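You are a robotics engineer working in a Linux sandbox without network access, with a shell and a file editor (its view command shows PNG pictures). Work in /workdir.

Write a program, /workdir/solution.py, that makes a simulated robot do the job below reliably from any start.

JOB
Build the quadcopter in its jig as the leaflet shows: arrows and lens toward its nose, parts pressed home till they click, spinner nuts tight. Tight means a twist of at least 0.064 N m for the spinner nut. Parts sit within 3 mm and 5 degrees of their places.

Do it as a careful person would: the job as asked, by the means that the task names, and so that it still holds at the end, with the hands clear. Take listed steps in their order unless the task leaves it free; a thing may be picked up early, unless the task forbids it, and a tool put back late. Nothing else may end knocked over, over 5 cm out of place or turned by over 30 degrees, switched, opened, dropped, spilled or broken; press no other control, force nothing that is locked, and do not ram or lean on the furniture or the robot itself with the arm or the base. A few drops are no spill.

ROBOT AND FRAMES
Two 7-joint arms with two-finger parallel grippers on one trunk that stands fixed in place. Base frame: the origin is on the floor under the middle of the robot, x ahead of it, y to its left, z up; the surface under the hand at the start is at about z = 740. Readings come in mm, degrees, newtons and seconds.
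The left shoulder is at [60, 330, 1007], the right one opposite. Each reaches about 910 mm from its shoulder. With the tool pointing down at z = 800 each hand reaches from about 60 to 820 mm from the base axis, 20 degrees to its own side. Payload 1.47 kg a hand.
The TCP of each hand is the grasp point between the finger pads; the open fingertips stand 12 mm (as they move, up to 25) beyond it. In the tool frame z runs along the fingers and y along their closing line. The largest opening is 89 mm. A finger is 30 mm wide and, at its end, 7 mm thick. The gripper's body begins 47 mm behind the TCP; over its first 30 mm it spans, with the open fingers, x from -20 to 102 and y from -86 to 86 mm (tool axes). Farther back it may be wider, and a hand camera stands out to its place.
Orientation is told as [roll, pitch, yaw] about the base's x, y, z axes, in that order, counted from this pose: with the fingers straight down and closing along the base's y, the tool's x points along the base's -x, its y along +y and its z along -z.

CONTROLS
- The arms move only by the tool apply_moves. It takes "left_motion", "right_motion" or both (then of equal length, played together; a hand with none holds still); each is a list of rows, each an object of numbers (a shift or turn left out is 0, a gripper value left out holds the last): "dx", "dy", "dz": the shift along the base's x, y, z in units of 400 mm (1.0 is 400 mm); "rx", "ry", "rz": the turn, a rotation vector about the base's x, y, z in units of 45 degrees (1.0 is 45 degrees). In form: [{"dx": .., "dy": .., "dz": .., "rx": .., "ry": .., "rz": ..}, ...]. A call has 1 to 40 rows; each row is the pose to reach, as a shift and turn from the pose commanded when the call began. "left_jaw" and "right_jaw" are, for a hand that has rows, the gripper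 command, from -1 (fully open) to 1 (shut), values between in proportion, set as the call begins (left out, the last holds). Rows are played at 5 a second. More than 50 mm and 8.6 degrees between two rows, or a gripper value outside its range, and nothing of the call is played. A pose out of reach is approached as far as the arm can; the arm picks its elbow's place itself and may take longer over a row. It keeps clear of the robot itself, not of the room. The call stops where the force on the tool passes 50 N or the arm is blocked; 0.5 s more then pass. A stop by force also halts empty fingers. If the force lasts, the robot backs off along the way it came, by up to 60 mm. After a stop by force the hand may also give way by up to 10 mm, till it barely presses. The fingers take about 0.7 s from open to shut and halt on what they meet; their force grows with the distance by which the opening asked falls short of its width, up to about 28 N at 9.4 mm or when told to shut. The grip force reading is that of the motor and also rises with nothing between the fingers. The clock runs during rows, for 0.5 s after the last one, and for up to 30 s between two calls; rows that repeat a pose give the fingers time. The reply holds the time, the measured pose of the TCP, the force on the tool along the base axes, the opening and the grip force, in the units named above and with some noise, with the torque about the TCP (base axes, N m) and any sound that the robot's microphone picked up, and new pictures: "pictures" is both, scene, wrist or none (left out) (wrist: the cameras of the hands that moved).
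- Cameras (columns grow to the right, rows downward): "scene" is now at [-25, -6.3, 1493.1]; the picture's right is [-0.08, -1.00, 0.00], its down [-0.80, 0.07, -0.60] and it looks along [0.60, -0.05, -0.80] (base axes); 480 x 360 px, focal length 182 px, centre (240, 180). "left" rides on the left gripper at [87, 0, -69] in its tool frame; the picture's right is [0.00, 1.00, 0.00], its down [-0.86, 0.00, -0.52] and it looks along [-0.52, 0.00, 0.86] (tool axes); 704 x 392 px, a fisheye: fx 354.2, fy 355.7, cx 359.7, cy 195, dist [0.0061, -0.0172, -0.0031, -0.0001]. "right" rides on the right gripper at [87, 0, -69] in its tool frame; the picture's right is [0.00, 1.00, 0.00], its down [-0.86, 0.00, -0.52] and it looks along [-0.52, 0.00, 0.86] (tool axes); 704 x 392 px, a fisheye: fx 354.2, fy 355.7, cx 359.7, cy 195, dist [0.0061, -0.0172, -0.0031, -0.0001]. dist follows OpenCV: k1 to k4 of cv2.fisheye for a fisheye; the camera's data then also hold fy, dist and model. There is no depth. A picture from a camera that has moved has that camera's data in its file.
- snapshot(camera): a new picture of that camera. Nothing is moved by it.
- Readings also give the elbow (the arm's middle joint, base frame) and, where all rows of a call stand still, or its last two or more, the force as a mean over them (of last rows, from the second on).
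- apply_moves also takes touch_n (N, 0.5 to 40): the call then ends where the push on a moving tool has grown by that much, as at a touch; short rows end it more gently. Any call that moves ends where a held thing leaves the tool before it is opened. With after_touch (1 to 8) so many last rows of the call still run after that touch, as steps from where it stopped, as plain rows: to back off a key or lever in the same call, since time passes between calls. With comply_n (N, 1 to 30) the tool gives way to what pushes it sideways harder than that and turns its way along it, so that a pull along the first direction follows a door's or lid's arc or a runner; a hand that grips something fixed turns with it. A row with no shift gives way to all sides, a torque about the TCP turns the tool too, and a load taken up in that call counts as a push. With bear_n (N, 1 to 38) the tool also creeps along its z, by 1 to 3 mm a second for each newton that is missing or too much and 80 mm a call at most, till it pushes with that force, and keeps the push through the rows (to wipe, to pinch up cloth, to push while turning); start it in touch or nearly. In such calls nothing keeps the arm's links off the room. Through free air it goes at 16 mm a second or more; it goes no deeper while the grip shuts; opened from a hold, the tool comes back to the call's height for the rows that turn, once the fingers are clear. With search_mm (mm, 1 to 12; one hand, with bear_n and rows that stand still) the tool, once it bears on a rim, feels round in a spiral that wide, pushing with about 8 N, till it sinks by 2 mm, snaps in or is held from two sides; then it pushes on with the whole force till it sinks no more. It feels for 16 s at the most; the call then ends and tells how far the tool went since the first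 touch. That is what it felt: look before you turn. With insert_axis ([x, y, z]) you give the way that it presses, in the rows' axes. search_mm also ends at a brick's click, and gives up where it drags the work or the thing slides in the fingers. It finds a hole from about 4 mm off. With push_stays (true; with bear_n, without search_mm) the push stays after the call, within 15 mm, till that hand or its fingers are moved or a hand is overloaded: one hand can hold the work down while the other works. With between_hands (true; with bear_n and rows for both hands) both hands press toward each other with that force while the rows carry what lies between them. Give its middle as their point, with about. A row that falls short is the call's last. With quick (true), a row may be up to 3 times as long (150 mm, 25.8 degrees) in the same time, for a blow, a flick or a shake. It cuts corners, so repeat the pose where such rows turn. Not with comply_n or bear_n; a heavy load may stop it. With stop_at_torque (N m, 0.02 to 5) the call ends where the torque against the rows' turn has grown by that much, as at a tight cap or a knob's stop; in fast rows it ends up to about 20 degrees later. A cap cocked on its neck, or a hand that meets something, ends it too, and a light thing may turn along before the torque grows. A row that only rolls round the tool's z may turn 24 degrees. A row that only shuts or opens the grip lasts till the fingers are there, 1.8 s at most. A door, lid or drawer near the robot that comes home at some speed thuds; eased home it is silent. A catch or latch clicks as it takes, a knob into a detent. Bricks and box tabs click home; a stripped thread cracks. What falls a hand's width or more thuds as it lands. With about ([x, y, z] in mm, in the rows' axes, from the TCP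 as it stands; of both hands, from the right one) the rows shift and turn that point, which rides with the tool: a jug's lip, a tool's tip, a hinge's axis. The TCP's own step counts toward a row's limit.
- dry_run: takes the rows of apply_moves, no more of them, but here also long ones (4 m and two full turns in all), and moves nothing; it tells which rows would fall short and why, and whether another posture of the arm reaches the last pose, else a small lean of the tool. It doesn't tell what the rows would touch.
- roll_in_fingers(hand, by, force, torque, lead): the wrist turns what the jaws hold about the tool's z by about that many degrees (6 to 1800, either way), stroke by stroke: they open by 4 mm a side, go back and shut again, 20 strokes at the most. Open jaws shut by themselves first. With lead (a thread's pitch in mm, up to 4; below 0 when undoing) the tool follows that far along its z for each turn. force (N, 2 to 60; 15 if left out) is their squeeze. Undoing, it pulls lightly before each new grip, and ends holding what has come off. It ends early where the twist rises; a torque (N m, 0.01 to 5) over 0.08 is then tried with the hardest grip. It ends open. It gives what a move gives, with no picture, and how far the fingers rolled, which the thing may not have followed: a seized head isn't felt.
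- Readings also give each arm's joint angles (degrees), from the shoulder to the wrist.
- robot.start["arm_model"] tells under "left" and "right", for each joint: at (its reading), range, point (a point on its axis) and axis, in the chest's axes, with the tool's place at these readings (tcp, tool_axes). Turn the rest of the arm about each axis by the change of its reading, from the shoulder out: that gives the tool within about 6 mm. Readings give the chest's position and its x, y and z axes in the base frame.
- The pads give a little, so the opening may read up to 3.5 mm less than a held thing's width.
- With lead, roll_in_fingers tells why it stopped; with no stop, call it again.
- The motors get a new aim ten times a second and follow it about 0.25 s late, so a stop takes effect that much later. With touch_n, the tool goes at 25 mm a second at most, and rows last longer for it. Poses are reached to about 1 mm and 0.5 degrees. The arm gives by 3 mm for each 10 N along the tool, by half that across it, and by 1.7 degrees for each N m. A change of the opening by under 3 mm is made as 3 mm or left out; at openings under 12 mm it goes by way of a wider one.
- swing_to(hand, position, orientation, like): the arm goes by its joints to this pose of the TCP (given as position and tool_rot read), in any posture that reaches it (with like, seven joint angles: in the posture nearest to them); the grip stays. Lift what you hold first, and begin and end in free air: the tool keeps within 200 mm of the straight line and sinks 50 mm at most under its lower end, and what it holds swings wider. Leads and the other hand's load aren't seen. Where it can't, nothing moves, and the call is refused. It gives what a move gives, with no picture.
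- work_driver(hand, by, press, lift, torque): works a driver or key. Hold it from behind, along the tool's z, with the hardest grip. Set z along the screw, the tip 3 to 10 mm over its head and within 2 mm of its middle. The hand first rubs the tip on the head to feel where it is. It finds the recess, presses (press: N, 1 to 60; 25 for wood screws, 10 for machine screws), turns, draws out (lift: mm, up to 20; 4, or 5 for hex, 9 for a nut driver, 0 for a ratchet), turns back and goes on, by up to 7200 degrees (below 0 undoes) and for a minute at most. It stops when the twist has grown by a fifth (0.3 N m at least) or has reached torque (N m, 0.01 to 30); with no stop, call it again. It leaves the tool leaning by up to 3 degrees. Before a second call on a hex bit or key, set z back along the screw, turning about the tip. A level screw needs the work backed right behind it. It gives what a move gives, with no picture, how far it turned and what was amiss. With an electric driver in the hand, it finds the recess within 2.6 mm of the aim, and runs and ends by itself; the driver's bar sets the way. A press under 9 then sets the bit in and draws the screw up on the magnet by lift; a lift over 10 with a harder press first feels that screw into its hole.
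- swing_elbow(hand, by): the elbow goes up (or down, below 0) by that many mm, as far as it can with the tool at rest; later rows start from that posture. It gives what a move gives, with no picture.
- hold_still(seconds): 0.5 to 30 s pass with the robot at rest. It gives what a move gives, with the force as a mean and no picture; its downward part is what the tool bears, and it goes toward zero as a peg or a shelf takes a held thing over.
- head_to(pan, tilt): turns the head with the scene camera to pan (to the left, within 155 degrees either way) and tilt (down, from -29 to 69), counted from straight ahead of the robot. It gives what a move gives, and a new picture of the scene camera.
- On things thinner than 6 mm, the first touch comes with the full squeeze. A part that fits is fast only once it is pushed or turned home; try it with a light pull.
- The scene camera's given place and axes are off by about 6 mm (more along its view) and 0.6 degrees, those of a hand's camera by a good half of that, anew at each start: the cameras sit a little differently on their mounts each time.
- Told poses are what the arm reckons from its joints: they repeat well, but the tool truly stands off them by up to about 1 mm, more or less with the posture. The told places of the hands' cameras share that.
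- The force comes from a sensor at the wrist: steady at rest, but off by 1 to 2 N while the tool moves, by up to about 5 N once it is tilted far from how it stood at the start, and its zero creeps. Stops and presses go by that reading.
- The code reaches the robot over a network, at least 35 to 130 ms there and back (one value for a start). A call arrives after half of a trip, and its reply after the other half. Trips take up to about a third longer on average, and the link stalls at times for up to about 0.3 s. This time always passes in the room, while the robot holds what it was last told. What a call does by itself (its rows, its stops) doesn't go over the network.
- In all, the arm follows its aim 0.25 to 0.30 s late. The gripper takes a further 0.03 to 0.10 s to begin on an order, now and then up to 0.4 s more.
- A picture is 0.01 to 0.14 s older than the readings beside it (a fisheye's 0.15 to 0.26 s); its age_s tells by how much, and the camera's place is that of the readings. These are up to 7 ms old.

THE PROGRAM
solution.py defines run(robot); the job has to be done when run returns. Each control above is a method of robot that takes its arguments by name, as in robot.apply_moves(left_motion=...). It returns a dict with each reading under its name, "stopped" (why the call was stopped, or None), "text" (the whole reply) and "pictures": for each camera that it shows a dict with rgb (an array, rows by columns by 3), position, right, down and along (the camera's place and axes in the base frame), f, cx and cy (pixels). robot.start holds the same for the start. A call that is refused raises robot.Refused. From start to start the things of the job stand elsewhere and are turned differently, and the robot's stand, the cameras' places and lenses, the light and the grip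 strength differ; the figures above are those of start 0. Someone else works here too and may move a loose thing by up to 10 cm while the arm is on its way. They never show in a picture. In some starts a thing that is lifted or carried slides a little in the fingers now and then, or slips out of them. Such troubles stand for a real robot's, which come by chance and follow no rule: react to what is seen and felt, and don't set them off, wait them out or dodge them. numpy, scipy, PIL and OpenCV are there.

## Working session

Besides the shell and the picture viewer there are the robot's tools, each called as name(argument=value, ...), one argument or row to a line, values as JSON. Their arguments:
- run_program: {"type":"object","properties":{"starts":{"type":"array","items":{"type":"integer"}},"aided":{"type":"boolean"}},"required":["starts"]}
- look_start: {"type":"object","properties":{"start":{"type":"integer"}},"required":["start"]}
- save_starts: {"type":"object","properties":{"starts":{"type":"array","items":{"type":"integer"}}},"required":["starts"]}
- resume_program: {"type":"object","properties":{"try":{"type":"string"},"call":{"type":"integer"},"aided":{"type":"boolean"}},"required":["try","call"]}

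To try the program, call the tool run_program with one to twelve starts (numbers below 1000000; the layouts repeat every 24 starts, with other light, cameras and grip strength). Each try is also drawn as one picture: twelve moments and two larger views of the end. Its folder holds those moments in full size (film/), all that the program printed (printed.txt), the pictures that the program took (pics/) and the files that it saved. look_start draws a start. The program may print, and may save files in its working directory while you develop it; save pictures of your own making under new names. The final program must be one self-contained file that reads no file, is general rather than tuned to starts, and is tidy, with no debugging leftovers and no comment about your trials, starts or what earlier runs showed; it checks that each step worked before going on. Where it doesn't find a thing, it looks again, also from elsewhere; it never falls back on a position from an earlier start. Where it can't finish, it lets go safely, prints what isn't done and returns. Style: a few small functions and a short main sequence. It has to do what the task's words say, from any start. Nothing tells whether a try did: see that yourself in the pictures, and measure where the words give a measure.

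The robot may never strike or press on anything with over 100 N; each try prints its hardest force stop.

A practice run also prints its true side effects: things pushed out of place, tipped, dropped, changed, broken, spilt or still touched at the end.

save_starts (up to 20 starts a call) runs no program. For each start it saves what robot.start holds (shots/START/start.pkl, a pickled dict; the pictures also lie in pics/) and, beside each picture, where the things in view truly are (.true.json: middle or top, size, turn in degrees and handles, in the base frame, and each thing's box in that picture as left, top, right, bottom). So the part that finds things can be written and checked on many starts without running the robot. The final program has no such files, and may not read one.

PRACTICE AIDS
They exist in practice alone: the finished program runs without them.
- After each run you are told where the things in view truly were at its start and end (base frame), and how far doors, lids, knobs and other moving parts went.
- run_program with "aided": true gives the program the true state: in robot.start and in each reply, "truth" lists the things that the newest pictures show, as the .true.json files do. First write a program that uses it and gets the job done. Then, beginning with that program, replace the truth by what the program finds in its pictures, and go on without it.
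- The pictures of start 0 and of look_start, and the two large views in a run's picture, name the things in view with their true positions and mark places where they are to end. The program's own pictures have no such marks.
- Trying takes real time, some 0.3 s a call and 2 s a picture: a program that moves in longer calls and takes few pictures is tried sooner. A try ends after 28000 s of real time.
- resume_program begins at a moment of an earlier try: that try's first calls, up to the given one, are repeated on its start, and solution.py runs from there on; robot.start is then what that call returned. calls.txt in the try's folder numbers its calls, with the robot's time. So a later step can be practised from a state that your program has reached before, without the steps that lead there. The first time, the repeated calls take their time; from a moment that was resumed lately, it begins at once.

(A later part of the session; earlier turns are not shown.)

```bash
cd /workdir; cat src/70_work.py
```

```text
# ---------------------------------------------------------------- the bench

SURE, CERTAIN, CLOSE = 0.4, 0.55, 255
# The hands keep to this area about the frame. A wall may stand just beyond it.
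KIT_AREA = box(720, 1200, 0)
SURVEYS = [((480, 330), (770, 330), (770, 70), (550, 70)), ((560, 200), (620, 330), (780, 220), (620, 20))]


class Bench:
    """The two hands, and what is known of the table."""

    def __init__(self, robot):
        self.hands = [Hand(robot, side) for side in SHOULDERS]
        self.frame, self.fixtures = None, []
        self.parts, self.views = [], []
        self.leaflets = self.clutter = NOTHING
        self.bounds = box((0, 1000), 960, 0)

    def others(self, part):
        return [other for other in self.parts if other is not part and not other.lost]

    def terrain(self, hand, but=None, more=(), margin=9):
        """What is in a hand's way: the things on the table, the other hand at home, and all beyond the kit's area."""
        bodies = [carry(thing.pose, solid.corners) for thing in (*self.fixtures, *self.others(but), *more)
                  for solid in thing.shape.solids]
        (_, right, _), (back, left, _) = self.bounds.min(0), self.bounds.max(0)
        idle = next(other.home for other in self.hands if other is not hand)
        bodies += [box((back, 2000), 2000, 4000), box(4000, (left, 1000), 4000), box(4000, (-1000, right), 4000),
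                   box((-400, 110), 190, 2000) + idle[:3, 3]]
        elbow_room = (left if hand.side == "left" else -right) + 20 - abs(SHOULDERS[hand.side][1])
        return Terrain(hand.side, elbow_room, bodies, np.vstack([self.leaflets, self.clutter]), margin)

    def travel(self, hand, goal, part=None, hold=None):
        """Takes a hand to the goal, with the part that it holds, once the other hand is out of the way."""
        for other in self.hands:
            if other is not hand and distance(other.pose, other.home) > 30:
                follow(other, other.home, *plan_route(other, self.terrain(other), other.home, NOTHING))
        load = carry(hold, part.shape.surface[::4]) if part else NOTHING
        follow(hand, goal, *plan_route(hand, self.terrain(hand, part), goal, load))

    def nearest_first(self, point):
        return sorted(self.hands, key=lambda hand: np.linalg.norm(point - SHOULDERS[hand.side]))

    def gaze(self, point, hands=None, besides=None, **choices):
        """A close view of a point, as a list that is empty if there is none. Besides other views, it is a slanting one."""
        avoided = [] if besides is None else [-UP, *[point - view.camera[:3, 3] for view in besides]]
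        for hand in hands or self.nearest_first(point):
            poses, terrain = viewpoints(hand, point, **choices), self.terrain(hand)
            room = terrain.headroom(terrain.wide, poses, np.vstack(gripper_points(FULL_OPENING, 0)))
            poses = [pose for pose in poses[(terrain.strain(poses) < 0.7) & (room > 25)]
                     if all(angle((pose @ hand.lens)[:3, 2], sight) > 30 for sight in avoided)]
            for pose in poses[:3]:
                with suppress(NoWay):
                    self.travel(hand, pose)
                    if hand.opening < 60:
                        hand.grip(FULL_OPENING)
                    return [hand.look()]
        return []

    def survey(self, spots):
        """Views of the whole table from high above. Each hand starts and ends at home."""
        views = []
        for hand in self.hands:
            hand.grip(FULL_OPENING)
            pictures = []
            for x, y in spots:
                hand.swing(viewpoints(hand, np.array([x, y * np.sign(hand.home[1, 3]), TABLE]), [380], [0])[1])
                pictures.append(hand.picture())
            hand.swing(hand.home)
            colours = np.vstack([picture["rgb"][20:240:4, 100:600:4] for picture in pictures]) + 1.0
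            hand.cast = np.median(colours / colours.mean(2, keepdims=True), (0, 1)).astype(np.float32)
            views += [View(hand, picture, hand.opening) for picture in pictures]
        return views

    def far_corner(self, hand):
        """A view of the table beside and behind the leaflet, on this hand's side."""
        point = self.frame.middle + (170, 340 * np.sign(hand.home[1, 3]), -30)
        return self.gaze(point, [hand], ranges=(360, 300))

    def go_home(self):
        for hand in self.hands:
            if distance(hand.pose, hand.home) > 30:
                self.travel(hand, hand.home)

    def map_table(self, frames):
        """Sets the cameras right on the frame, and maps the rack and whatever else stands about."""
        self.frame = Thing(FRAME, calibrate(self.views, frames))
        self.fixtures, self.bounds = [self.frame, Thing(JIG, self.frame.pose)], self.frame.middle + KIT_AREA
        self.views = [View(view.hand, view.picture, view.opening) for view in self.views]
        score, pose = find_rack([view.without(self.fixtures) for view in self.views], self.frame.pose)
        if score < SURE:
            raise Setback("the propellers' rack was not found")
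        self.fixtures.append(Thing(RACK, pose))
        self.leaflets, self.clutter = skyline(self.views)
        self.claim(*self.fixtures)

    def claim(self, *things):
        """Takes known things off the map of unknown ones."""
        self.clutter = self.clutter[gap(self.clutter, np.vstack([thing.points for thing in things])) > 22]

    def get_bearings(self):
        for hand in self.hands:
            hand.swing(shift(130, 0, 50) @ hand.home)
        for spots in SURVEYS:
            self.views += self.survey(spots)
            fits = {hand: find_frame([view for view in self.views if view.hand is hand]) for hand in self.hands}
            if all(score > 0.3 for score, _ in fits.values()):
                break
        else:
            raise Setback("the frame was not found")
        self.map_table({hand: pose for hand, (_, pose) in fits.items()})
        for hand in self.hands:
            for rolls in (-85, -60, -30), (85, 60, 30):
                self.views += self.gaze(self.frame.middle, [hand], rolls=rolls)
            self.views += self.far_corner(hand)
        self.map_table(dict.fromkeys(self.hands, self.frame.pose))

    def seen_apart(self, views, part):
        """The views, blind to the things that might be taken for a part, but not to those that it may lie on."""
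        if part.tumbled:
            apart = [other for other in self.others(part) if other.seat is None or other.kind is part.kind]
            return [view.without(apart) for view in views]
        return [view.without(self.fixtures[:2 if part.kind.supplied is ON_RACK else 3] + self.others(part)) for view in views]

    def ground(self, points):
        """How high the plate is that lies under each point: the jig's, the rack's, or none."""
        plates = [(thing.shape.solids[0], carry(inverse(thing.pose), points)) for thing in self.fixtures[1:]]
        return np.max([plate.corners[:, 2].max() * (plate.depth(at * (1, 1, 0) + UP) > 0) for plate, at in plates], 0)

    def examine(self, part, point):
        """How well a part fits about this point when seen from close by, as (likeness, pose, views)."""
        close = lambda: [view for view in nearest(self.views, point) if view.range_to(point) < CLOSE]
        for count in range(3 if part.tumbled else 1):
            if len(close()) <= count:
                self.views += self.gaze(point, besides=close() if count else None)
        views, reach = nearest(self.views, point), max(6, part.shape.radius / 4)
        if part.tumbled:
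            props = np.vstack([thing.points for thing in self.fixtures + self.others(part)])
            score, pose = loose_fit(self.seen_apart(views, part), part.kind, point, self.ground, props)
        else:
            score, pose = resting_fit(self.seen_apart(views, part), part.kind, point, part.rests, reach, self.ground(point))
        points = carry(pose, part.shape.corners)
        sunk = np.percentile(TABLE + self.ground(points) - points[:, 2], 98)
        return score - 0.1 * (not close()), raised(pose, np.clip(sunk, 0, 3)), views[:2]

    def search(self, part):
        """Looks for a part in the views at hand and checks the likeliest places; tells whether it is found."""
        fits = candidates(self.seen_apart(self.views, part), part, self.frame.middle + 0.95 * KIT_AREA)
        if part.tumbled:
            fits = ranked((score + 0.2 * ramp(np.linalg.norm(point - part.middle), 200, 60), point) for score, point in fits)
        found = [(SURE, None, [])]
        for score, point in fits[:4]:
            if score > 0.6 * SURE and ranked(found)[0][0] < CERTAIN:
                found.append(self.examine(part, point))
        _, pose, views = ranked(found)[0]
        if views:
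            part.pose, part.views, part.lost = pose, views, False
            self.claim(part)
        return bool(views)

    def fresh_views(self):
        """Sets of new views to find a part in: of the whole table, and then also from close by all round the frame."""
        for spots, reach in zip(SURVEYS * 2, (70, 130, 45, 200)):
            self.go_home()
            views = self.survey(spots) + [view for hand in self.hands for view in self.far_corner(hand)]
            yield views
            yield views + [view for point in carry(self.frame.pose, lathe((reach, 10), sides=4)) for view in self.gaze(point)]

    def find(self, part):
        """Finds a part, looking again and from elsewhere if need be."""
        for views in chain([self.views], self.fresh_views()):
            self.views = views
            if self.search(part):
                return
        raise DeadEnd(f"the {part.kind.name} was not found")

    def take_stock(self):
        """Finds every part of the kit, those with a colour of their own first."""
        for name, _ in sorted(SEATS, key=lambda seat: KINDS[seat[0]].shape.solids[0].colour not in HUES):
            part = Thing(KINDS[name].shape, None, KINDS[name])
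            self.find(part)
            self.parts.append(part)
            if part.shape is DECK:
                self.fixtures.append(Thing(STAND, raised(part.pose, TABLE - part.pose[2, 3])))
        self.views = []

    def sight(self, part, view):
        """Corrects the pose of a part by a new view of it."""
        views, expected = self.seen_apart([view, *part.views], part), part.pose
        turned = [nudge(expected, part.shape.solids[0].middle, (0, 0, 0, 0, 0, a)) for a in (90, 180, 270)]
        fits = [best_fit(views[:1], part.shape, poses, 6) for poses in ([expected], turned)]
        backing = [score + np.mean([scan([one], part.shape, [pose], 2.4)[0][0] for one in views]) for score, pose in fits]
        score, pose = fits[int(backing[1] > backing[0] + 0.08)]
        pose = min((pose @ twin for twin in part.kind.twins), key=lambda same: twist(same, expected))
        moved = distance(pose, expected) > 4 or twist(pose, expected) > 10
        part.lost = score < SURE or (moved and score < CERTAIN)
        if part.lost:
            raise Setback("it does not lie where it was expected")
        unmoved = distance(pose, expected) < 2 and twist(pose, expected) < 6
        part.pose, part.views = refine(views[:3], part.shape, pose) if unmoved else pose, [view, *part.views[:2]]

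    def recover(self, part):
        """Finds a part that is not where it was."""
        self.views = self.gaze(part.middle * (1, 1, 0) + TABLE * UP, ranges=(300, 250))
        self.find(part)

    def free_spots(self, part, hand, seat):
        """Bare spots of the table in front of the robot, handy for this hand and for the one nearest the seat."""
        spots = np.array(list(product(range(350, 560, 20), range(-340, 341, 20), [TABLE])))
        taken = np.vstack([self.clutter, *[thing.points for thing in self.fixtures + self.others(part)]])
        room = gap(spots, taken) - part.shape.radius
        reach = [np.linalg.norm(spots - SHOULDERS[one.side], axis=1) for one in (hand, self.nearest_first(seat[:3, 3])[0])]
        costs = sum(((span - 500) / 130) ** 2 for span in reach) + (np.clip(70 - room, 0, None) / 35) ** 2
        costs += np.linalg.norm(spots - part.middle, axis=1) / 500 + (np.clip(430 - spots[:, 0], 0, None) / 90) ** 2
        chosen = []
        for k in np.argsort(costs):
            if room[k] > 25 and len(chosen) < 5 and all(np.linalg.norm(spots[k] - spots[j]) > 70 for j in chosen):
                chosen.append(k)
        return spots[chosen], costs[chosen]

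    def plan_fitting(self, part, seat):
        """The best move that takes a part straight to its seat, or None."""
        ends = np.array([self.frame.pose @ seat @ twin for twin in part.kind.twins])
        choice, leans = grips(part.kind.name), (50, 65 if part.shape is ANTENNA else 20)
        return cheapest(plan_move(hand, self.terrain(hand, part), part, choice, ends, leans, firmly=True) for hand in self.hands)

    def plan_pushing(self, part):
        """A push that slides a part toward more room, as (hand, tool pose, way); or None."""
        things, low = self.fixtures + self.others(part), part.points[:, 2]
        points = np.vstack([self.clutter, self.leaflets, *[thing.points for thing in things]])
        tall, level = points[points[:, 2] > low.min() + 5], np.vstack([thing.points for thing in things])
        level = np.vstack([self.clutter, self.leaflets, level[(level[:, 2] > low.min() + 2) & (level[:, 2] < low.max() - 1)]])
        reach = lambda point: min(np.linalg.norm(point - shoulder) for shoulder in SHOULDERS.values())
        merit = lambda point: min(gap(point, tall), 70) / 12 - max(reach(point) - 600, 0) / 60
        ways = [way for way in lathe((50, 0), (25, 0), sides=12) if merit(part.middle + way) > merit(part.middle)
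                and gap(part.points + way * np.array([0.4, 0.7, 1])[:, None, None], level).min() > min(3, gap(part.points, level).min())]
        pushes = []
        for hand in self.hands:
            terrain = self.terrain(hand, part, margin=4)
            for way in ways:
                cost, tool = plan_push(hand, terrain, part, way)
                cost += sum(way @ earlier > 0.9 * way @ way for earlier in part.pushes)
                pushes.append((merit(part.middle + way) - cost, hand, tool, way))
        return next((push for merit, *push in ranked(pushes) if np.isfinite(merit)), None)

    def plan_staging(self, part, seat, roughly=False, **surroundings):
        """The best move that sets a part down at a free spot, as nearly upright as it can be got; or None."""
        kind, seat = part.kind, self.frame.pose @ seat
        rests = list(product(kind.tilts, [0]))
        choice, ways = grips(kind.name), (rests[0], *kind.rocking, *rests[1:])
        if roughly:
            choice, ways = rough_grips(part), [(shift(*-part.pose[:3, 3]) @ part.pose, 0)]
        choices = [(hand, self.terrain(hand, part, **surroundings), *self.free_spots(part, hand, seat)) for hand in self.hands]
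        for way in ways:
            rest, moves = lying_about(kind.shape, np.zeros(3), [way])[0], []
            for hand, terrain, spots, costs in choices:
                ends = np.array([shift(x, y) @ turn(z=a) @ rest for x, y, _ in spots for a in range(0, 360, 20)])
                askew = [min(twist(end @ twin, seat) for twin in kind.twins[::len(kind.twins) // 4 or 1]) for end in ends]
                averted = 3 * ramp(dot(ends[:, :2, 2], unit(ends[:, :2, 3] - SHOULDERS[hand.side][:2]))[:, 0], -0.3, -1)
                extra = 0.5 * costs.repeat(18) + np.array(askew) / 180 + averted
                moves.append(plan_move(hand, terrain, part, choice, ends, (65, 70), extra))
            if any(moves):
                return cheapest(moves)
        return None
```

```bash
cd /workdir; cat src/80_build.py
```

```text
# ---------------------------------------------------------------- building

PUSHES, FIRM_PUSHES = (16, 20, 24), (20, 26, 32)
TIGHT, NUT_LEAD, NUT_WIDTH = 0.064, 0.8, 15.6
ATTEMPTS, STROKES = 30, 36


class Builder(Bench):
    """The steps of the work. Each raises a Setback where it fails, with the hand empty and clear."""

    def pick(self, part, move):
        """Lifts a part, once a last look has shown it in its place; returns its pose in the tool's axes."""
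        hand, grip, part.pose = move.hand, move.grip, move.start
        opening = self.terrain(hand, part).opening(part.pose @ grip, move.width)
        hand.grip(opening)
        self.travel(hand, part.pose @ grip @ shift(z=-STANDOFF))
        self.sight(part, hand.look())
        if distance(part.pose, move.start) > 4 or twist(part.pose, move.start) > 10:
            raise Setback("it has shifted")
        tool = part.pose @ grip
        hand.settle(tool @ shift(z=-30))
        # What has to turn in the fingers only does so cleanly if they reach right down to the surface under it.
        hand.feel(tool[:3, 3] - hand.pose[:3, 3] - (0 if move.firm else 2) * UP, 5)
        held = distance(hand.pose, tool) < 2.7 and hand.close_on(move.width * move.firm, move.width)
        across, _, deeper = (inverse(tool) @ hand.pose)[:3, 3]
        if not held or hand.feel(25 * UP, 20, pace=5):
            part.lost = part.tumbled = True
            hand.withdraw(opening)
            raise Setback("the fingers did not get hold of it")
        part.views = []
        return shift(-across, 0, -deeper) @ inverse(grip)

    def handle(self, part, move, finish):
        """Picks a part up and finishes the move with it. If that fails, the part is put back where it was."""
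        part.attempts.append(move)
        hand, hold = move.hand, self.pick(part, move)
        try:
            finish(part, move, hold)
            part.attempts.pop()
        except Setback:
            if hand.holding:
                self.put_back(part, move, hold)
            elif hand.dropped:
                part.pose, part.lost, part.tumbled = hand.pose @ hold, True, True
                hand.grip(move.width)
            hand.load = None
            raise

    def put_back(self, part, move, hold):
        hand, part.lost, part.tumbled = move.hand, True, True
        try:
            hand.move(raised(hand.aim, 25), pace=15)
            self.set_down(part, move._replace(end=move.start), hold)
        except Setback:
            if hand.holding:
                hand.feel(-hand.pose[2, 3] * UP + TABLE * UP)
                hand.withdraw(move.width + USUAL_PLAY)
            part.pose = hand.pose @ hold

    def set_down(self, part, move, hold):
        """Sets a held part down, and looks how it has come to rest."""
        hand, tool = move.hand, move.end @ inverse(hold)
        self.travel(hand, raised(tool, 20), part, hold)
        hand.feel(tool[:3, 3] - hand.pose[:3, 3] - 1.5 * UP, 3)
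        # A propeller that is pinched by the edges of a blade rolls on to its side.
        rolled = part.kind.supplied is ON_RACK and hand.opening < move.width - 7
        part.pose = raised(move.end @ part.kind.tilts[1], 6.3) if rolled else righted(move.end)
        part.tumbled = part.lost = True
        hand.grip(self.terrain(hand, part).opening(tool, move.width))
        hand.withdraw()
        self.views = [hand.look()]
        views = self.seen_apart(self.views, part)
        score, pose = best_fit(views, part.shape, [part.pose], 4)
        if score > max(SURE, resting_fit(views, part.kind, part.core, part.rests, 12)[0] - 0.1):
            part.pose, part.views, part.lost = pose, self.views, False

    def frame_seen(self, views, *hiding):
        """The pose of the frame as these views have it, which takes in the small errors of the arm and the camera."""
        fitted = [part for part in self.parts if part.seat is not None]
        return refine([view.without([*fitted, *hiding]) for view in views], FRAME, self.frame.pose, (1, 1, 0.2, 0.05, 0.05, 0.3))

    def in_hand(self, part, hand, view, hold):
        """Just how a held part sits in the fingers by this view. If it has slid, it is to be gripped anew."""
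        shape, pose, axes = part.shape, hand.pose @ hold, hand.pose
        spin = 4 if part.kind.supplied is ON_RACK else 0.5
        if spin > 1:
            pose = scan([view], shape, [pose @ turn(z=a) for a in range(-24, 25, 4)], 0)[0][1]
        firm = refine([view], shape, pose, (1.2, 0.7, 0.2, 0.3, 1, spin), axes)
        slides = [nudge(pose, shape.solids[0].middle, (0, 0, z, 0, a, 0), axes)
                  for z in (3.5, 5, 7, 10) for a in (-10, -5, 0, 5, 10)]
        score, rival = likeness([view], shape, firm)[0], scan([view], shape, slides, 1.2, axes[:3, :2].T)[0][0]
        if max(rival, 0.5 * SURE) > score + 0.04 * len(part.attempts):
            raise Setback("it has slid in the fingers")
        return inverse(hand.pose) @ firm

    def fit(self, part, move, hold):
        """Brings a held part over its seat, lines it up by a picture, and presses it home."""
        hand, kind, seat = move.hand, part.kind, inverse(self.frame.pose) @ move.end
        self.travel(hand, raised(move.end, kind.entry + 12) @ inverse(hold), part, hold)
        view, zero, hand.clicked = hand.look(), hand.force[2], False
        hold = hold if part.shape is NUT else self.in_hand(part, hand, view, hold)
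        tool = self.frame_seen([view], Thing(part.shape, hand.pose @ hold)) @ seat @ inverse(hold)
        height = lambda: hand.pose[2, 3] - tool[2, 3]
        astray = lambda: np.hypot(*(hand.pose - tool)[:2, 3]) > (7 if kind.clicks else 5)
        short = lambda: not hand.clicked and height() > max(2.8, kind.entry / 2)
        hand.settle(raised(tool, kind.entry + 4))
        hand.feel(-(kind.entry + 5) * UP)
        if height() > kind.entry + 2.8:
            raise Setback("it has slid in the fingers")
        for _ in range(2):
            if short() and not astray():
                hand.press([12], zero, search_mm=4)
        if not (short() or astray() or hand.clicked or part.shape is NUT):
            hand.press(PUSHES if kind.clicks else PUSHES[1:2], zero)
        if not hand.clicked and (short() or hand.dropped or astray()):
            raise Setback("it did not go into its seat")
        if not hand.clicked and height() < -6:
            self.offset_seen(part, seat, [hand.look()])
        opening = self.terrain(hand, part).opening(tool, move.width)
        part.pose, part.seat, part.fast = move.end, seat, hand.clicked
        hand.withdraw(opening)

    def secure(self, part):
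        """Sees to it that a part which is in its seat is fast there. One that isn't is to be taken anew."""
        try:
            if part.shape is NUT:
                part.fast = self.tighten(part)
            elif part.kind.supplied is ON_RACK:
                part.fast = self.sits_home(part, 5)
            else:
                part.fast = self.sits_home(part) and not part.kind.clicks or self.push_home(part) or self.sits_home(part)
            if not part.fast and part.shape is not NUT:
                raise Unseated("it does not sit home")
        except Unseated:
            part.seat, part.lost, part.tumbled = None, True, True
            raise

    def sits_home(self, part, play=2):
        """Whether a part is seen all the way down in its seat. In doubt, a second view decides."""
        hand = min(self.hands, key=lambda hand: distance(hand.pose, part.pose))
        views = [hand.look()] if distance(hand.pose, part.pose) < 130 else self.gaze(part.middle)
        with suppress(Unseated):
            if self.offset_seen(part, part.seat, views) < 0.75 * play:
                return True
        return self.offset_seen(part, part.seat, views + self.gaze(part.middle, besides=views)) < play

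    def offset_seen(self, part, seat, views):
        """How far above its seat the views show a part."""
        if not views:
            raise Setback("no hand could look at it")
        seat = self.frame_seen(views) @ seat
        score, pose = best_fit(views, part.shape, [raised(seat, z) for z in (0, 2, 4, 7)], 1.2, (0.4, 0.4, 3, 1, 1, 2))
        if score < 0.7 * SURE:
            raise Unseated("it is not to be seen in its seat")
        return pose[2, 3] - seat[2, 3]

    def take_stance(self, part, point, depth, width, rolls=(0,)):
        """Brings a hand over a fitted part, along a line through this point; returns the hand and its pose at work."""
        choices = []
        for hand in self.hands:
            poses, terrain = stances(hand, point, fingertips(width) - depth), self.terrain(hand, part)
            costs = np.mean([terrain.cost(poses @ turn(z=roll), width) for roll in rolls], 0) + (lean(poses) / 4) ** 2
            choices.append((costs.min() + distance(hand.pose, part.pose) / 500, hand, poses[costs.argmin()]))
        cost, hand, tool = min(choices, key=lambda choice: choice[0])
        if not np.isfinite(cost):
            raise Setback("no hand can get at it")
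        hand.grip(width and width + 8)
        self.travel(hand, tool @ shift(z=-STANDOFF))
        tool = self.frame_seen([hand.look()]) @ inverse(self.frame.pose) @ tool
        hand.settle(tool @ shift(z=-18))
        return hand, tool

    def push_home(self, part):
        """Presses on a fitted part with the shut fingers; tells whether it clicked."""
        hand, _ = self.take_stance(part, carry(part.pose, part.shape.corners[:, 2].max() * UP), -3, 0)
        zero, hand.clicked = hand.force[2], False
        hand.feel(-35 * UP)
        hand.press(FIRM_PUSHES, zero)
        hand.withdraw()
        return hand.clicked

    def tighten(self, nut):
        """Screws a nut down its shaft until the fingers slip on it. Once it bears, its twist is read all along the stroke."""
        hand, tool = self.take_stance(nut, carry(nut.pose, 6.5 * UP), 4, NUT_WIDTH, range(-90, 1, 18))
        hand.settle(tool)
        felt = 0
        try:
            for stroke in range(STROKES):
                bearing = felt > 0.5 * TIGHT
                felt = hand.wring(raised(tool, -min(2.5, stroke * NUT_LEAD / 4)), NUT_WIDTH + 8, 11 if bearing else 1)
                if hand.opening < NUT_WIDTH - 3:
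                    raise Unseated("it is not on its shaft")
                if bearing and felt > 1.05 * TIGHT:
                    return True
            return False
        finally:
            hand.withdraw(NUT_WIDTH + 8)

    def push_clear(self, part, hand, tool, way):
        """Slides a part over the table with the shut fingers."""
        part.pushes.append(way)
        hand.grip(0)
        self.travel(hand, raised(tool, STANDOFF))
        hand.settle(raised(tool, 20))
        hand.feel(-23 * UP, 3)
        part.pose, part.lost, part.tumbled = shift(*0.7 * way) @ part.pose, True, True
        hand.feel(way, 12)
        hand.move(raised(hand.aim, STANDOFF), pace=15)

    def make_room(self, part):
        """Frees a part that can't be gripped: moves a neighbour away, grips with less room to spare, or pushes it clear."""
        for other in sorted(self.others(part), key=lambda other: gap(other.points, part.points).min()):
            move = other.seat is None and gap(other.points, part.points).min() < 45 and self.plan_staging(other, LEVEL)
            if move:
                return self.handle(other, move, self.set_down)
        for roughly, margin in (False, 3), (True, 9), (True, 3):
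            if move := self.plan_staging(part, LEVEL, roughly, margin=margin):
                return self.handle(part, move, self.set_down)
        if push := self.plan_pushing(part):
            return self.push_clear(part, *push)
        part.lost = True
        raise Setback("no way to grip it was found")

    def stage(self, part, seat):
        """One move toward having the part upright at a handy spot."""
        if move := self.plan_staging(part, seat):
            self.handle(part, move, self.set_down)
        else:
            self.make_room(part)

    def persist(self, part, step):
        """Repeats a step with a part until the step tells that it is done."""
        for _ in range(ATTEMPTS):
            try:
                for lost in [other for other in self.parts if other.lost]:
                    self.recover(lost)
                if step():
                    return
            except Setback as setback:
                print(f"Trying the {part.kind.name} again: {setback}.")
        raise DeadEnd(f"the {part.kind.name} could not be fitted")

    def install(self, part, seat):
        """One step toward having the part fast in its seat; tells whether it is."""
        if part.seat is not None:
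            self.secure(part)
        elif move := self.plan_fitting(part, seat):
            self.handle(part, move, self.fit)
        else:
            self.stage(part, seat)
        return part.fast

    def fetch_early(self, part):
        """Moves a part if the parts that are fitted before it would keep the hands from it; tells whether it may stay."""
        last = max(k for k, (name, _) in enumerate(SEATS) if name == part.kind.name)
        earlier = [Thing(KINDS[name].shape, self.frame.pose @ seat) for name, seat in SEATS[:last]]
        if gap(part.middle, self.frame.points) > 90 or self.plan_staging(part, LEVEL, more=earlier):
            return True
        self.stage(part, LEVEL)
        return False

    def build(self, step):
        """Does one step of the leaflet. Parts that lie on top of others go first, each to the nearest free seat."""
        free = list(step)
        while free:
            pairs = [(part, k) for part in self.parts for k, (name, _) in enumerate(free)
                     if part.seat is None and part.kind.name == name]
            part, k = min(pairs, key=lambda pair: distance(pair[0].pose, self.frame.pose @ free[pair[1]][1]) - 100 * pair[0].middle[2])
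            seat = free.pop(k)[1]
            self.persist(part, lambda: self.install(part, seat))

    def stand_down(self):
        """Takes the hands clear, and tells what is left to do."""
        for hand in self.hands:
            with suppress(Setback):
                hand.move(raised(hand.aim, 40))
        with suppress(Setback):
            self.go_home()
        left = Counter(name for name, _ in SEATS) - Counter(part.kind.name for part in self.parts if part.fast)
        print(f"Not fitted: {', '.join(f'{n} x {name}' for name, n in left.items())}." if left else "The quadcopter is built.")


def run(robot):
    builder = Builder(robot)
    try:
        builder.get_bearings()
        builder.take_stock()
        for part in builder.parts:
            with suppress(DeadEnd):
                builder.persist(part, lambda: builder.fetch_early(part))
        for step in LEAFLET:
            builder.build(step)
    except (Setback, DeadEnd) as reason:
        print(f"Stopped: {reason}.")
    builder.stand_down()
```

```bash
cd /workdir; cat src/40_vision.py
```

```text
# ---------------------------------------------------------------- pictures

EDGE_MAPS = len(COLOURS)
BEARINGS = 12
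CHROMA = np.float32([[1, 0], [-0.5, 0.866], [-0.5, -0.866]])
WARM = np.float32([0.8, 0.6])


def ramp(value, low, high):
    return np.clip((value - low) / (high - low), 0, 1)


def blur(image, sigma):
    return cv2.GaussianBlur(image, (0, 0), sigma)


def disc(size):
    return cv2.getStructuringElement(cv2.MORPH_ELLIPSE, (size, size))


def tint_of(rgb):
    """Colour without brightness, as two values whose angle is the hue."""
    return rgb @ CHROMA / (rgb.sum(-1, keepdims=True) + 6)


def slopes(image):
    return [cv2.Sobel(image, cv2.CV_32F, *order, scale=1 / 8) for order in ((1, 0), (0, 1))]


def table_colour(rgb, cast):
    """For each pixel, the colour that the bare table has around it."""
    small = cv2.resize(rgb, None, fx=0.25, fy=0.25, interpolation=cv2.INTER_AREA)
    tint, steep = tint_of(small / cast), np.hypot(*slopes(np.log(small.sum(2) + 20)))
    plain = np.exp(-dot(tint, tint) / 0.05 ** 2 - (steep[..., None] / 0.06) ** 2) * (small.sum(2, keepdims=True) > 120)
    layers = np.dstack([small * plain, plain]).astype(np.float32)
    layers = blur(layers, 4) + 0.1 * blur(layers, 14) + 1e-3 * np.float32([*cast * np.median(small), 1])
    return cv2.resize(layers[..., :3] / layers[..., 3:], rgb.shape[1::-1])


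def colour_maps(rgb):
    """How well each pixel matches each of the colours; the picture is given as a multiple of the table's."""
    tint, level = tint_of(blur(rgb, 0.7) * 120), rgb.mean(2)
    saturation, hue = cv2.cartToPolar(tint[..., 0], tint[..., 1], angleInDegrees=True)
    for middle, tolerance, least in HUES.values():
        match = ramp(abs((hue - middle + 180) % 360 - 180), 1.6 * tolerance, 0.6 * tolerance)
        yield match * ramp(saturation, 0.5 * least, 1.2 * least) * ramp(level, 0.08, 0.2)
    cool = -tint @ WARM
    neutral = ramp(saturation, 0.24, 0.16) * ramp(abs(tint @ (WARM[::-1] * (1, -1))), 0.07, 0.035)
    yield ramp(level, 0.55, 0.35) * ramp(saturation * level, 0.11, 0.06)
    yield neutral * ramp(cool, 0.01, 0.06)
    yield neutral * ramp(cool + 0.12 * np.maximum(level - 1, 0), 0, 0.05) * ramp(level, 0.4, 0.55)
    yield neutral * ramp(cool + 0.08 * abs(level - 0.9), 0, 0.04) * ramp(level, 0.3, 0.5)
    yield from [neutral * ramp(cool + 0.1 * np.maximum(level - 1, 0), 0.003, 0.035) * ramp(level, 0.3, 0.5)] * 2
    yield np.maximum(ramp(saturation, 0.14, 0.24), ramp(level, 0.35, 0.2))
    yield blur(cv2.dilate(ramp(level - blur(level, 3), 0.12, 0.25) * ramp(level, 1.05, 1.25), disc(11)), 1.5)
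    yield ramp(level, 0.9, 0.6)
    yield ramp(abs(level - blur(level, 1.5)) / (level + 1e-3), 0.02, 0.1)
    yield np.ones_like(level)


def edge_maps(rgb):
    """How strong an edge each pixel has, for each bearing of its normal."""
    gx, gy = slopes(np.dstack([np.log(rgb.mean(2) + 15), 2.5 * tint_of(blur(rgb, 0.7) + 8)]))
    xx, xy, yy = (blur(dot(a, b)[..., 0], 0.8) for a, b in ((gx, gx), (gx, gy), (gy, gy)))
    for a in np.arange(BEARINGS) * 2 * np.pi / BEARINGS:
        energy = np.maximum((xx - yy) * float(np.cos(a)) + 2 * xy * float(np.sin(a)) - 0.5 * (xx + yy), 0) * 2
        yield np.sqrt(energy) / (np.sqrt(xx + yy) + 0.035)


class View:
    """A picture of a hand camera, with the means to compare it with shapes."""

    def __init__(self, hand, picture, opening):
        self.hand, self.picture, self.opening = hand, picture, opening
        self.told = camera_pose(picture)
        self.size = np.array(picture["rgb"].shape[1::-1])
        self.rgb = blur(picture["rgb"].astype(np.float32), 0.65)
        self.clear = np.zeros(self.size[::-1], np.uint8)
        cv2.circle(self.clear, (int(picture["cx"]), int(picture["cy"])), 345, 1, -1)
        self.clear[[0, -1]] = self.clear[:, [0, -1]] = 0
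        fingers = [box(*spans) for spans in gripper_boxes(opening)[:8]]
        self.clear = self.masked([(hand.offset @ self.told @ inverse(hand.lens), corners) for corners in fingers])

    @property
    def camera(self):
        return self.hand.offset @ self.told @ self.hand.mount

    @cached_property
    def maps(self):
        layers = chain(colour_maps(self.rgb / table_colour(self.rgb, self.hand.cast)), edge_maps(self.rgb))
        return np.array([(255 * layer).astype(np.uint8) for layer in layers]) * self.clear

    @cached_property
    def plain(self):
        """The pixels that are smooth and of the table's colour."""
        tint = tint_of(blur(self.rgb, 1.2) / self.hand.cast)
        return (dot(tint, tint)[..., 0] < 0.09 ** 2) & (tint @ WARM > -0.035) & (self.maps[EDGE_MAPS:].max(0) < 110)

    def masked(self, bodies):
        """The mask of usable pixels, less those that show these bodies, each given as a pose and its corners."""
        mask = self.clear.copy()
        for pose, corners in bodies:
            cv2.fillConvexPoly(mask, cv2.convexHull(self.pixels(pose, corners).round().astype(np.int32)), 0)
        return np.minimum(self.clear, cv2.erode(mask | (1 - self.clear), np.ones((5, 5), np.uint8)))

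    def without(self, things):
        """This view, blind where it shows one of the things."""
        view = copy(self)
        view.clear = self.masked([(thing.pose, solid.corners) for thing in things for solid in thing.shape.solids])
        view.maps, view.plain = self.maps, self.plain
        return view

    def bare(self):
        """The pixels that belong to a wide stretch of bare table."""
        stretches = ndimage.label(cv2.erode(self.plain * self.clear, disc(9)))[0]
        wide = (np.bincount(stretches.ravel())[stretches] > 6000) & (stretches > 0)
        return cv2.dilate(wide.astype(np.uint8), disc(11)) * self.clear

    def pixels(self, pose, points):
        """Where the points of a thing at this pose lie in the picture."""
        lens = self.picture
        x, y, z = np.moveaxis(carry(inverse(self.camera) @ pose, points), -1, 0)
        off = np.hypot(x, y) + 1e-9
        a = np.minimum(np.arctan2(off, z), 1.4)
        scale = a * np.polyval([*lens["dist"][::-1], 1], a * a) / off
        return np.stack([lens["cx"] + lens["f"] * scale * x, lens["cy"] + lens["fy"] * scale * y], -1)

    def eye(self, pose):
        return (inverse(pose) @ self.camera)[:3, 3]

    def range_to(self, points):
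        return np.linalg.norm(points - self.camera[:3, 3], axis=-1)

    def cells(self, pixels):
        return tuple(np.clip(pixels[..., k] + 0.5, 0, self.size[k] - 1).astype(np.int32) for k in (1, 0))

    def sample(self, mask, pixels):
        return mask[self.cells(pixels)]

    def read(self, maps, pixels):
        """The values of these maps at these pixels, from 0 to 1; zero where the view is blind."""
        cells = self.cells(pixels)
        return self.maps[(maps, *cells)] * self.clear[cells] / 255

    def shows(self, pose, points):
        return self.sample(self.clear, self.pixels(pose, points)) > 0

    def outline(self, shape, pose):
        """The edges to expect: points, pixels, outward normals, colours, and whether the colour ends there."""
        rows = shape.outline(self.eye(pose))
        shown = self.shows(pose, rows[0])
        points, tangents, inward, colours, ends = (column[shown] for column in rows)
        pixels = self.pixels(pose, points)
        normals = unit(self.pixels(pose, points + 0.1 * tangents) - pixels)[:, ::-1] * (1, -1)
        normals *= np.where(dot(normals, self.pixels(pose, points + 0.1 * inward) - pixels) > 0, -1, 1)
        return points, pixels, normals, colours, ends

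    def template(self, shape, pose):
        """What to expect of a shape here: pixels, the map to read at each and its weight; and the share that shows."""
        outline, faces = self.outline(shape, pose)[1:], shape.faces(self.eye(pose))
        shown = self.shows(pose, faces[0])
        if shown.sum() < 5 or outline[-1].sum() < 5:
            return np.zeros((0, 2)), np.zeros(0, int), np.zeros(0), 0
        terms = (self.mirror_terms if shape is NUT else self.paint_terms)(shape, pose, outline, [rows[shown] for rows in faces])
        rows = [(at[weights != 0], np.broadcast_to(maps, len(at))[weights != 0], weights[weights != 0]) for at, maps, weights in terms]
        return *(np.concatenate(column) for column in zip(*rows)), shown.mean()

    def paint_terms(self, shape, pose, outline, faces):
        """What speaks for a painted thing: its edges, each of its colours, and marks that stand out from the ground colour."""
        (rim, outward, colours, ends), (points, _, paint, marks) = outline, faces
        skin, ground = self.pixels(pose, points), COLOURS.index(shape.solids[0].colour)
        evenly = lambda shares: shares / max(shares.sum(), 2)
        yield rim, edge_map(outward), 0.5 * evenly(1 + ends)
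        yield rim + 3.5 * outward, colours, -0.3 * evenly(ends)
        yield skin, paint, 0.5 * evenly(np.bincount(paint)[paint] ** -0.5)
        for colour in set(paint[marks]) if ground in paint else []:
            yield skin, ground, 0.2 * evenly(paint == ground) - 0.2 * evenly(marks & (paint == colour))

    def mirror_terms(self, _, pose, outline, faces):
        """What speaks for a polished nut, whose looks depend on whether a spot mirrors the ceiling or the table."""
        (rim, outward, _, ends), (points, normals, paint, hole) = outline, faces
        skin, sight = self.pixels(pose, points), unit(self.eye(pose) - points)
        rise, seen = (2 * dot(sight, normals) * normals - sight) @ pose[2, :3], dot(sight, normals)[:, 0]
        dome, flat, lit = paint == COLOURS.index("chrome"), normals[:, 2] < -0.5, ramp(rise, 0.1, 0.8)
        step = outward * self.picture["f"] / self.range_to(pose[:3, 3])
        zones = {name: (rim + far * step, which / ends.sum())
                 for name, far, which in (("rim", 0, ends), ("seam", 0, ~ends), ("near", 2, ends), ("far", 6, ends))}
        for name, which in (("ribs", ~dome & ~flat), ("lit ribs", ~dome * ~flat * lit), ("dome", dome), ("lit dome", dome * lit),
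                            ("base", flat & ~hole), ("hole", hole), ("underside", ~hole * ramp(rise, 0, -0.4))):
            zones[name] = skin, seen * which / np.sqrt(seen.sum() * (seen @ which) + 1e-6)
        axis = np.diff(self.pixels(pose, [(0, 0, 0), (0, 0, 1)]), axis=0)
        edges = {"edge": edge_map(outward), "lengthwise": edge_map(axis[:, ::-1] * (1, -1))}
        for name, (pixels, shares) in zones.items():
            for look, weight in NUT_LOOKS[name].items():
                yield pixels, edges[look] if look in edges else COLOURS.index(look), weight * shares

    def edges(self, shape, pose, reach):
        """For points of the outline, the likeliest edge within reach: points, pixels found, normals and weights."""
        points, pixels, normals, colours, ends = self.outline(shape, pose)
        if len(points) < 8:
            return points, pixels, normals, np.zeros(len(points))
        offsets = np.arange(-2 * reach - 2, 2 * reach + 2.1, 0.5)
        line = pixels[:, None] + normals[:, None] * offsets[:, None]
        strip = sum(cv2.remap(self.rgb, np.float32(line + normals[:, None, ::-1] * (side, -side)), None,
                              cv2.INTER_CUBIC, borderMode=cv2.BORDER_REPLICATE) for side in (-1.3, 0, 1.3)) / 3
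        step = np.linalg.norm((strip[:, 2:] - strip[:, :-2]) @ np.c_[np.full(3, 0.33), 0.8 * CHROMA], axis=2)
        step /= strip.mean((1, 2))[:, None] + 15
        before, here, after, line, offsets = step[:, :-2], step[:, 1:-1], step[:, 2:], line[:, 2:-2], offsets[2:-2]
        inner, outer = (self.read(colours[:, None], line + side * normals[:, None]) for side in (-2.2, 2.2))
        merit = (here >= before) * (here > after) * here / (here + 0.05) * (0.25 + 0.75 * inner)
        merit *= np.where(ends[:, None], 1 - 0.6 * outer, 0.2 + 0.5 * outer) * self.sample(self.clear, line)
        best = np.arange(len(points)), (merit * np.exp(-(offsets / reach) ** 2 / 2)).argmax(1)
        finer = 0.25 * np.clip((before - after) / (before - 2 * here + after - 1e-6), -1, 1)[best]
        spacing = min(1, 150 / self.range_to(carry(pose, shape.middle)))
        return points, line[best] + normals * finer[:, None], normals, merit[best] * spacing


def edge_map(normals):
    return EDGE_MAPS + np.round(np.arctan2(normals[:, 1], normals[:, 0]) * BEARINGS / np.pi).astype(int) % BEARINGS


def nearest(views, point, count=3):
    """The views that show this point best."""
    merit = lambda view: view.shows(LEVEL, point + box(20, 20, 10)).mean() / view.range_to(point)
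    return [view for view in sorted(views, key=merit, reverse=True)[:count] if merit(view)]


# ---------------------------------------------------------------- fitting shapes to pictures

ON_TABLE = (6, 6, 1e-3, 1e-3, 1e-3, 12)
ANYHOW = (6, 6, 3, 6, 6, 12)


def likeness(views, shape, pose, offsets=np.zeros((1, 3))):
    """How well the views agree with the shape at this pose, for each offset of it: about 0 to 1."""
    middle = carry(pose, shape.middle)
    total, weight, closest = np.zeros(len(offsets)), 0, min([view.range_to(middle) for view in views], default=1)
    for view in views:
        pixels, layers, weights, share = view.template(shape, pose)
        share *= (closest / view.range_to(middle)) ** 2
        moved = view.pixels(LEVEL, middle + offsets) - view.pixels(LEVEL, middle)
        total += share * (view.read(layers, pixels + moved[:, None]) @ weights)
        weight += share
    return total / max(weight, 0.3)


def scan(views, shape, poses, reach, axes=np.eye(3)[:2]):
    """For each pose, the best place for the shape within reach along two axes: (likeness, pose), best first."""
    line = np.linspace(-reach, reach, 2 * int(min(8, np.ceil(reach / 1.2))) + 1)
    offsets = np.array(list(product(line, line))) @ axes
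    scores = [likeness(views, shape, pose, offsets) for pose in poses]
    return ranked((score.max(), shift(*offsets[score.argmax()]) @ pose) for score, pose in zip(scores, poses))


def ranked(fits):
    return sorted(fits, key=lambda fit: -fit[0])


def adjust(views, shape, place, spread, reaches=(4, 2.5, 1.5, 1, 1), starts=None):
    """The values for which place(values) best lays the shape's outline on edges; each stays within about its spread."""
    spread = np.array(spread, float)
    values = np.zeros(len(spread))
    for reach in reaches:
        found = [view.edges(shape, pose, reach) for view, pose in zip(views, starts or [place(values)] * len(views))]
        starts, weights = None, np.concatenate([rows[3] for rows in found])

        def misses(trial):
            pose = place(trial)
            return np.concatenate([dot(view.pixels(pose, points) - pixels, normals)[:, 0]
                                   for view, (points, pixels, normals, _) in zip(views, found)])

        miss = misses(values)
        slope = np.column_stack([(misses(values + 1e-3 * step) - miss) / 1e-3 for step in np.diag(spread)])
        change = np.zeros(len(spread))
        for width in (4 * reach, reach, 0.6 * reach, 0.6 * reach):
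            trust = weights / (1 + ((miss + slope @ change) / width) ** 2) / max(1, reach) ** 2
            change = -np.linalg.solve(slope.T * trust @ slope + np.eye(len(spread)), slope.T * trust @ miss + values / spread)
        values = values + change * spread
    return values


def nudge(pose, pivot, values, axes=LEVEL):
    """The pose shifted by the first three values and turned about a point of its own by the last three, in these axes."""
    about, basis = carry(pose, pivot), axes[:3, :3]
    return shift(*about + basis @ values[:3]) @ turn(*basis @ values[3:6]) @ shift(*-about) @ pose


def refine(views, shape, pose, spread=ON_TABLE, axes=LEVEL):
    place = lambda values: nudge(pose, shape.middle, values, axes)
    return place(adjust(views, shape, place, spread))


def climb(views, shape, pose):
    """The pose after tilting and lifting it, by ever smaller steps, wherever that makes it agree better."""
    ways = np.diag([0, 0, 0.3, 1, 1, 1])[1:]
    for size in (24, 16, 12, 8, 5):
        pose = scan(views, shape, [nudge(pose, shape.middle, size * way) for way in (*ways, *-ways[1:])], size / 3)[0][1]
    return pose


def best_fit(views, shape, poses, reach, spread=ON_TABLE, leaning=False):
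    """The pose near one of these that agrees best with the views, as (likeness, pose). It may lean if need be."""
    fits = []
    for _, rough in scan(views, shape, poses, reach)[:3] if views else []:
        near = scan(views, shape, [nudge(rough, shape.middle, (0, 0, 0, 0, 0, a)) for a in (-4, 0, 4)], 2.4)[0][1]
        fits.append((0, refine(views, shape, near, spread)))
        if leaning:
            fits.append((0.04, refine(views, shape, climb(views, shape, rough), ANYHOW)))
    return ranked([(likeness(views, shape, pose)[0] - doubt, pose) for doubt, pose in fits] + [(0, poses[0])])[0]
```

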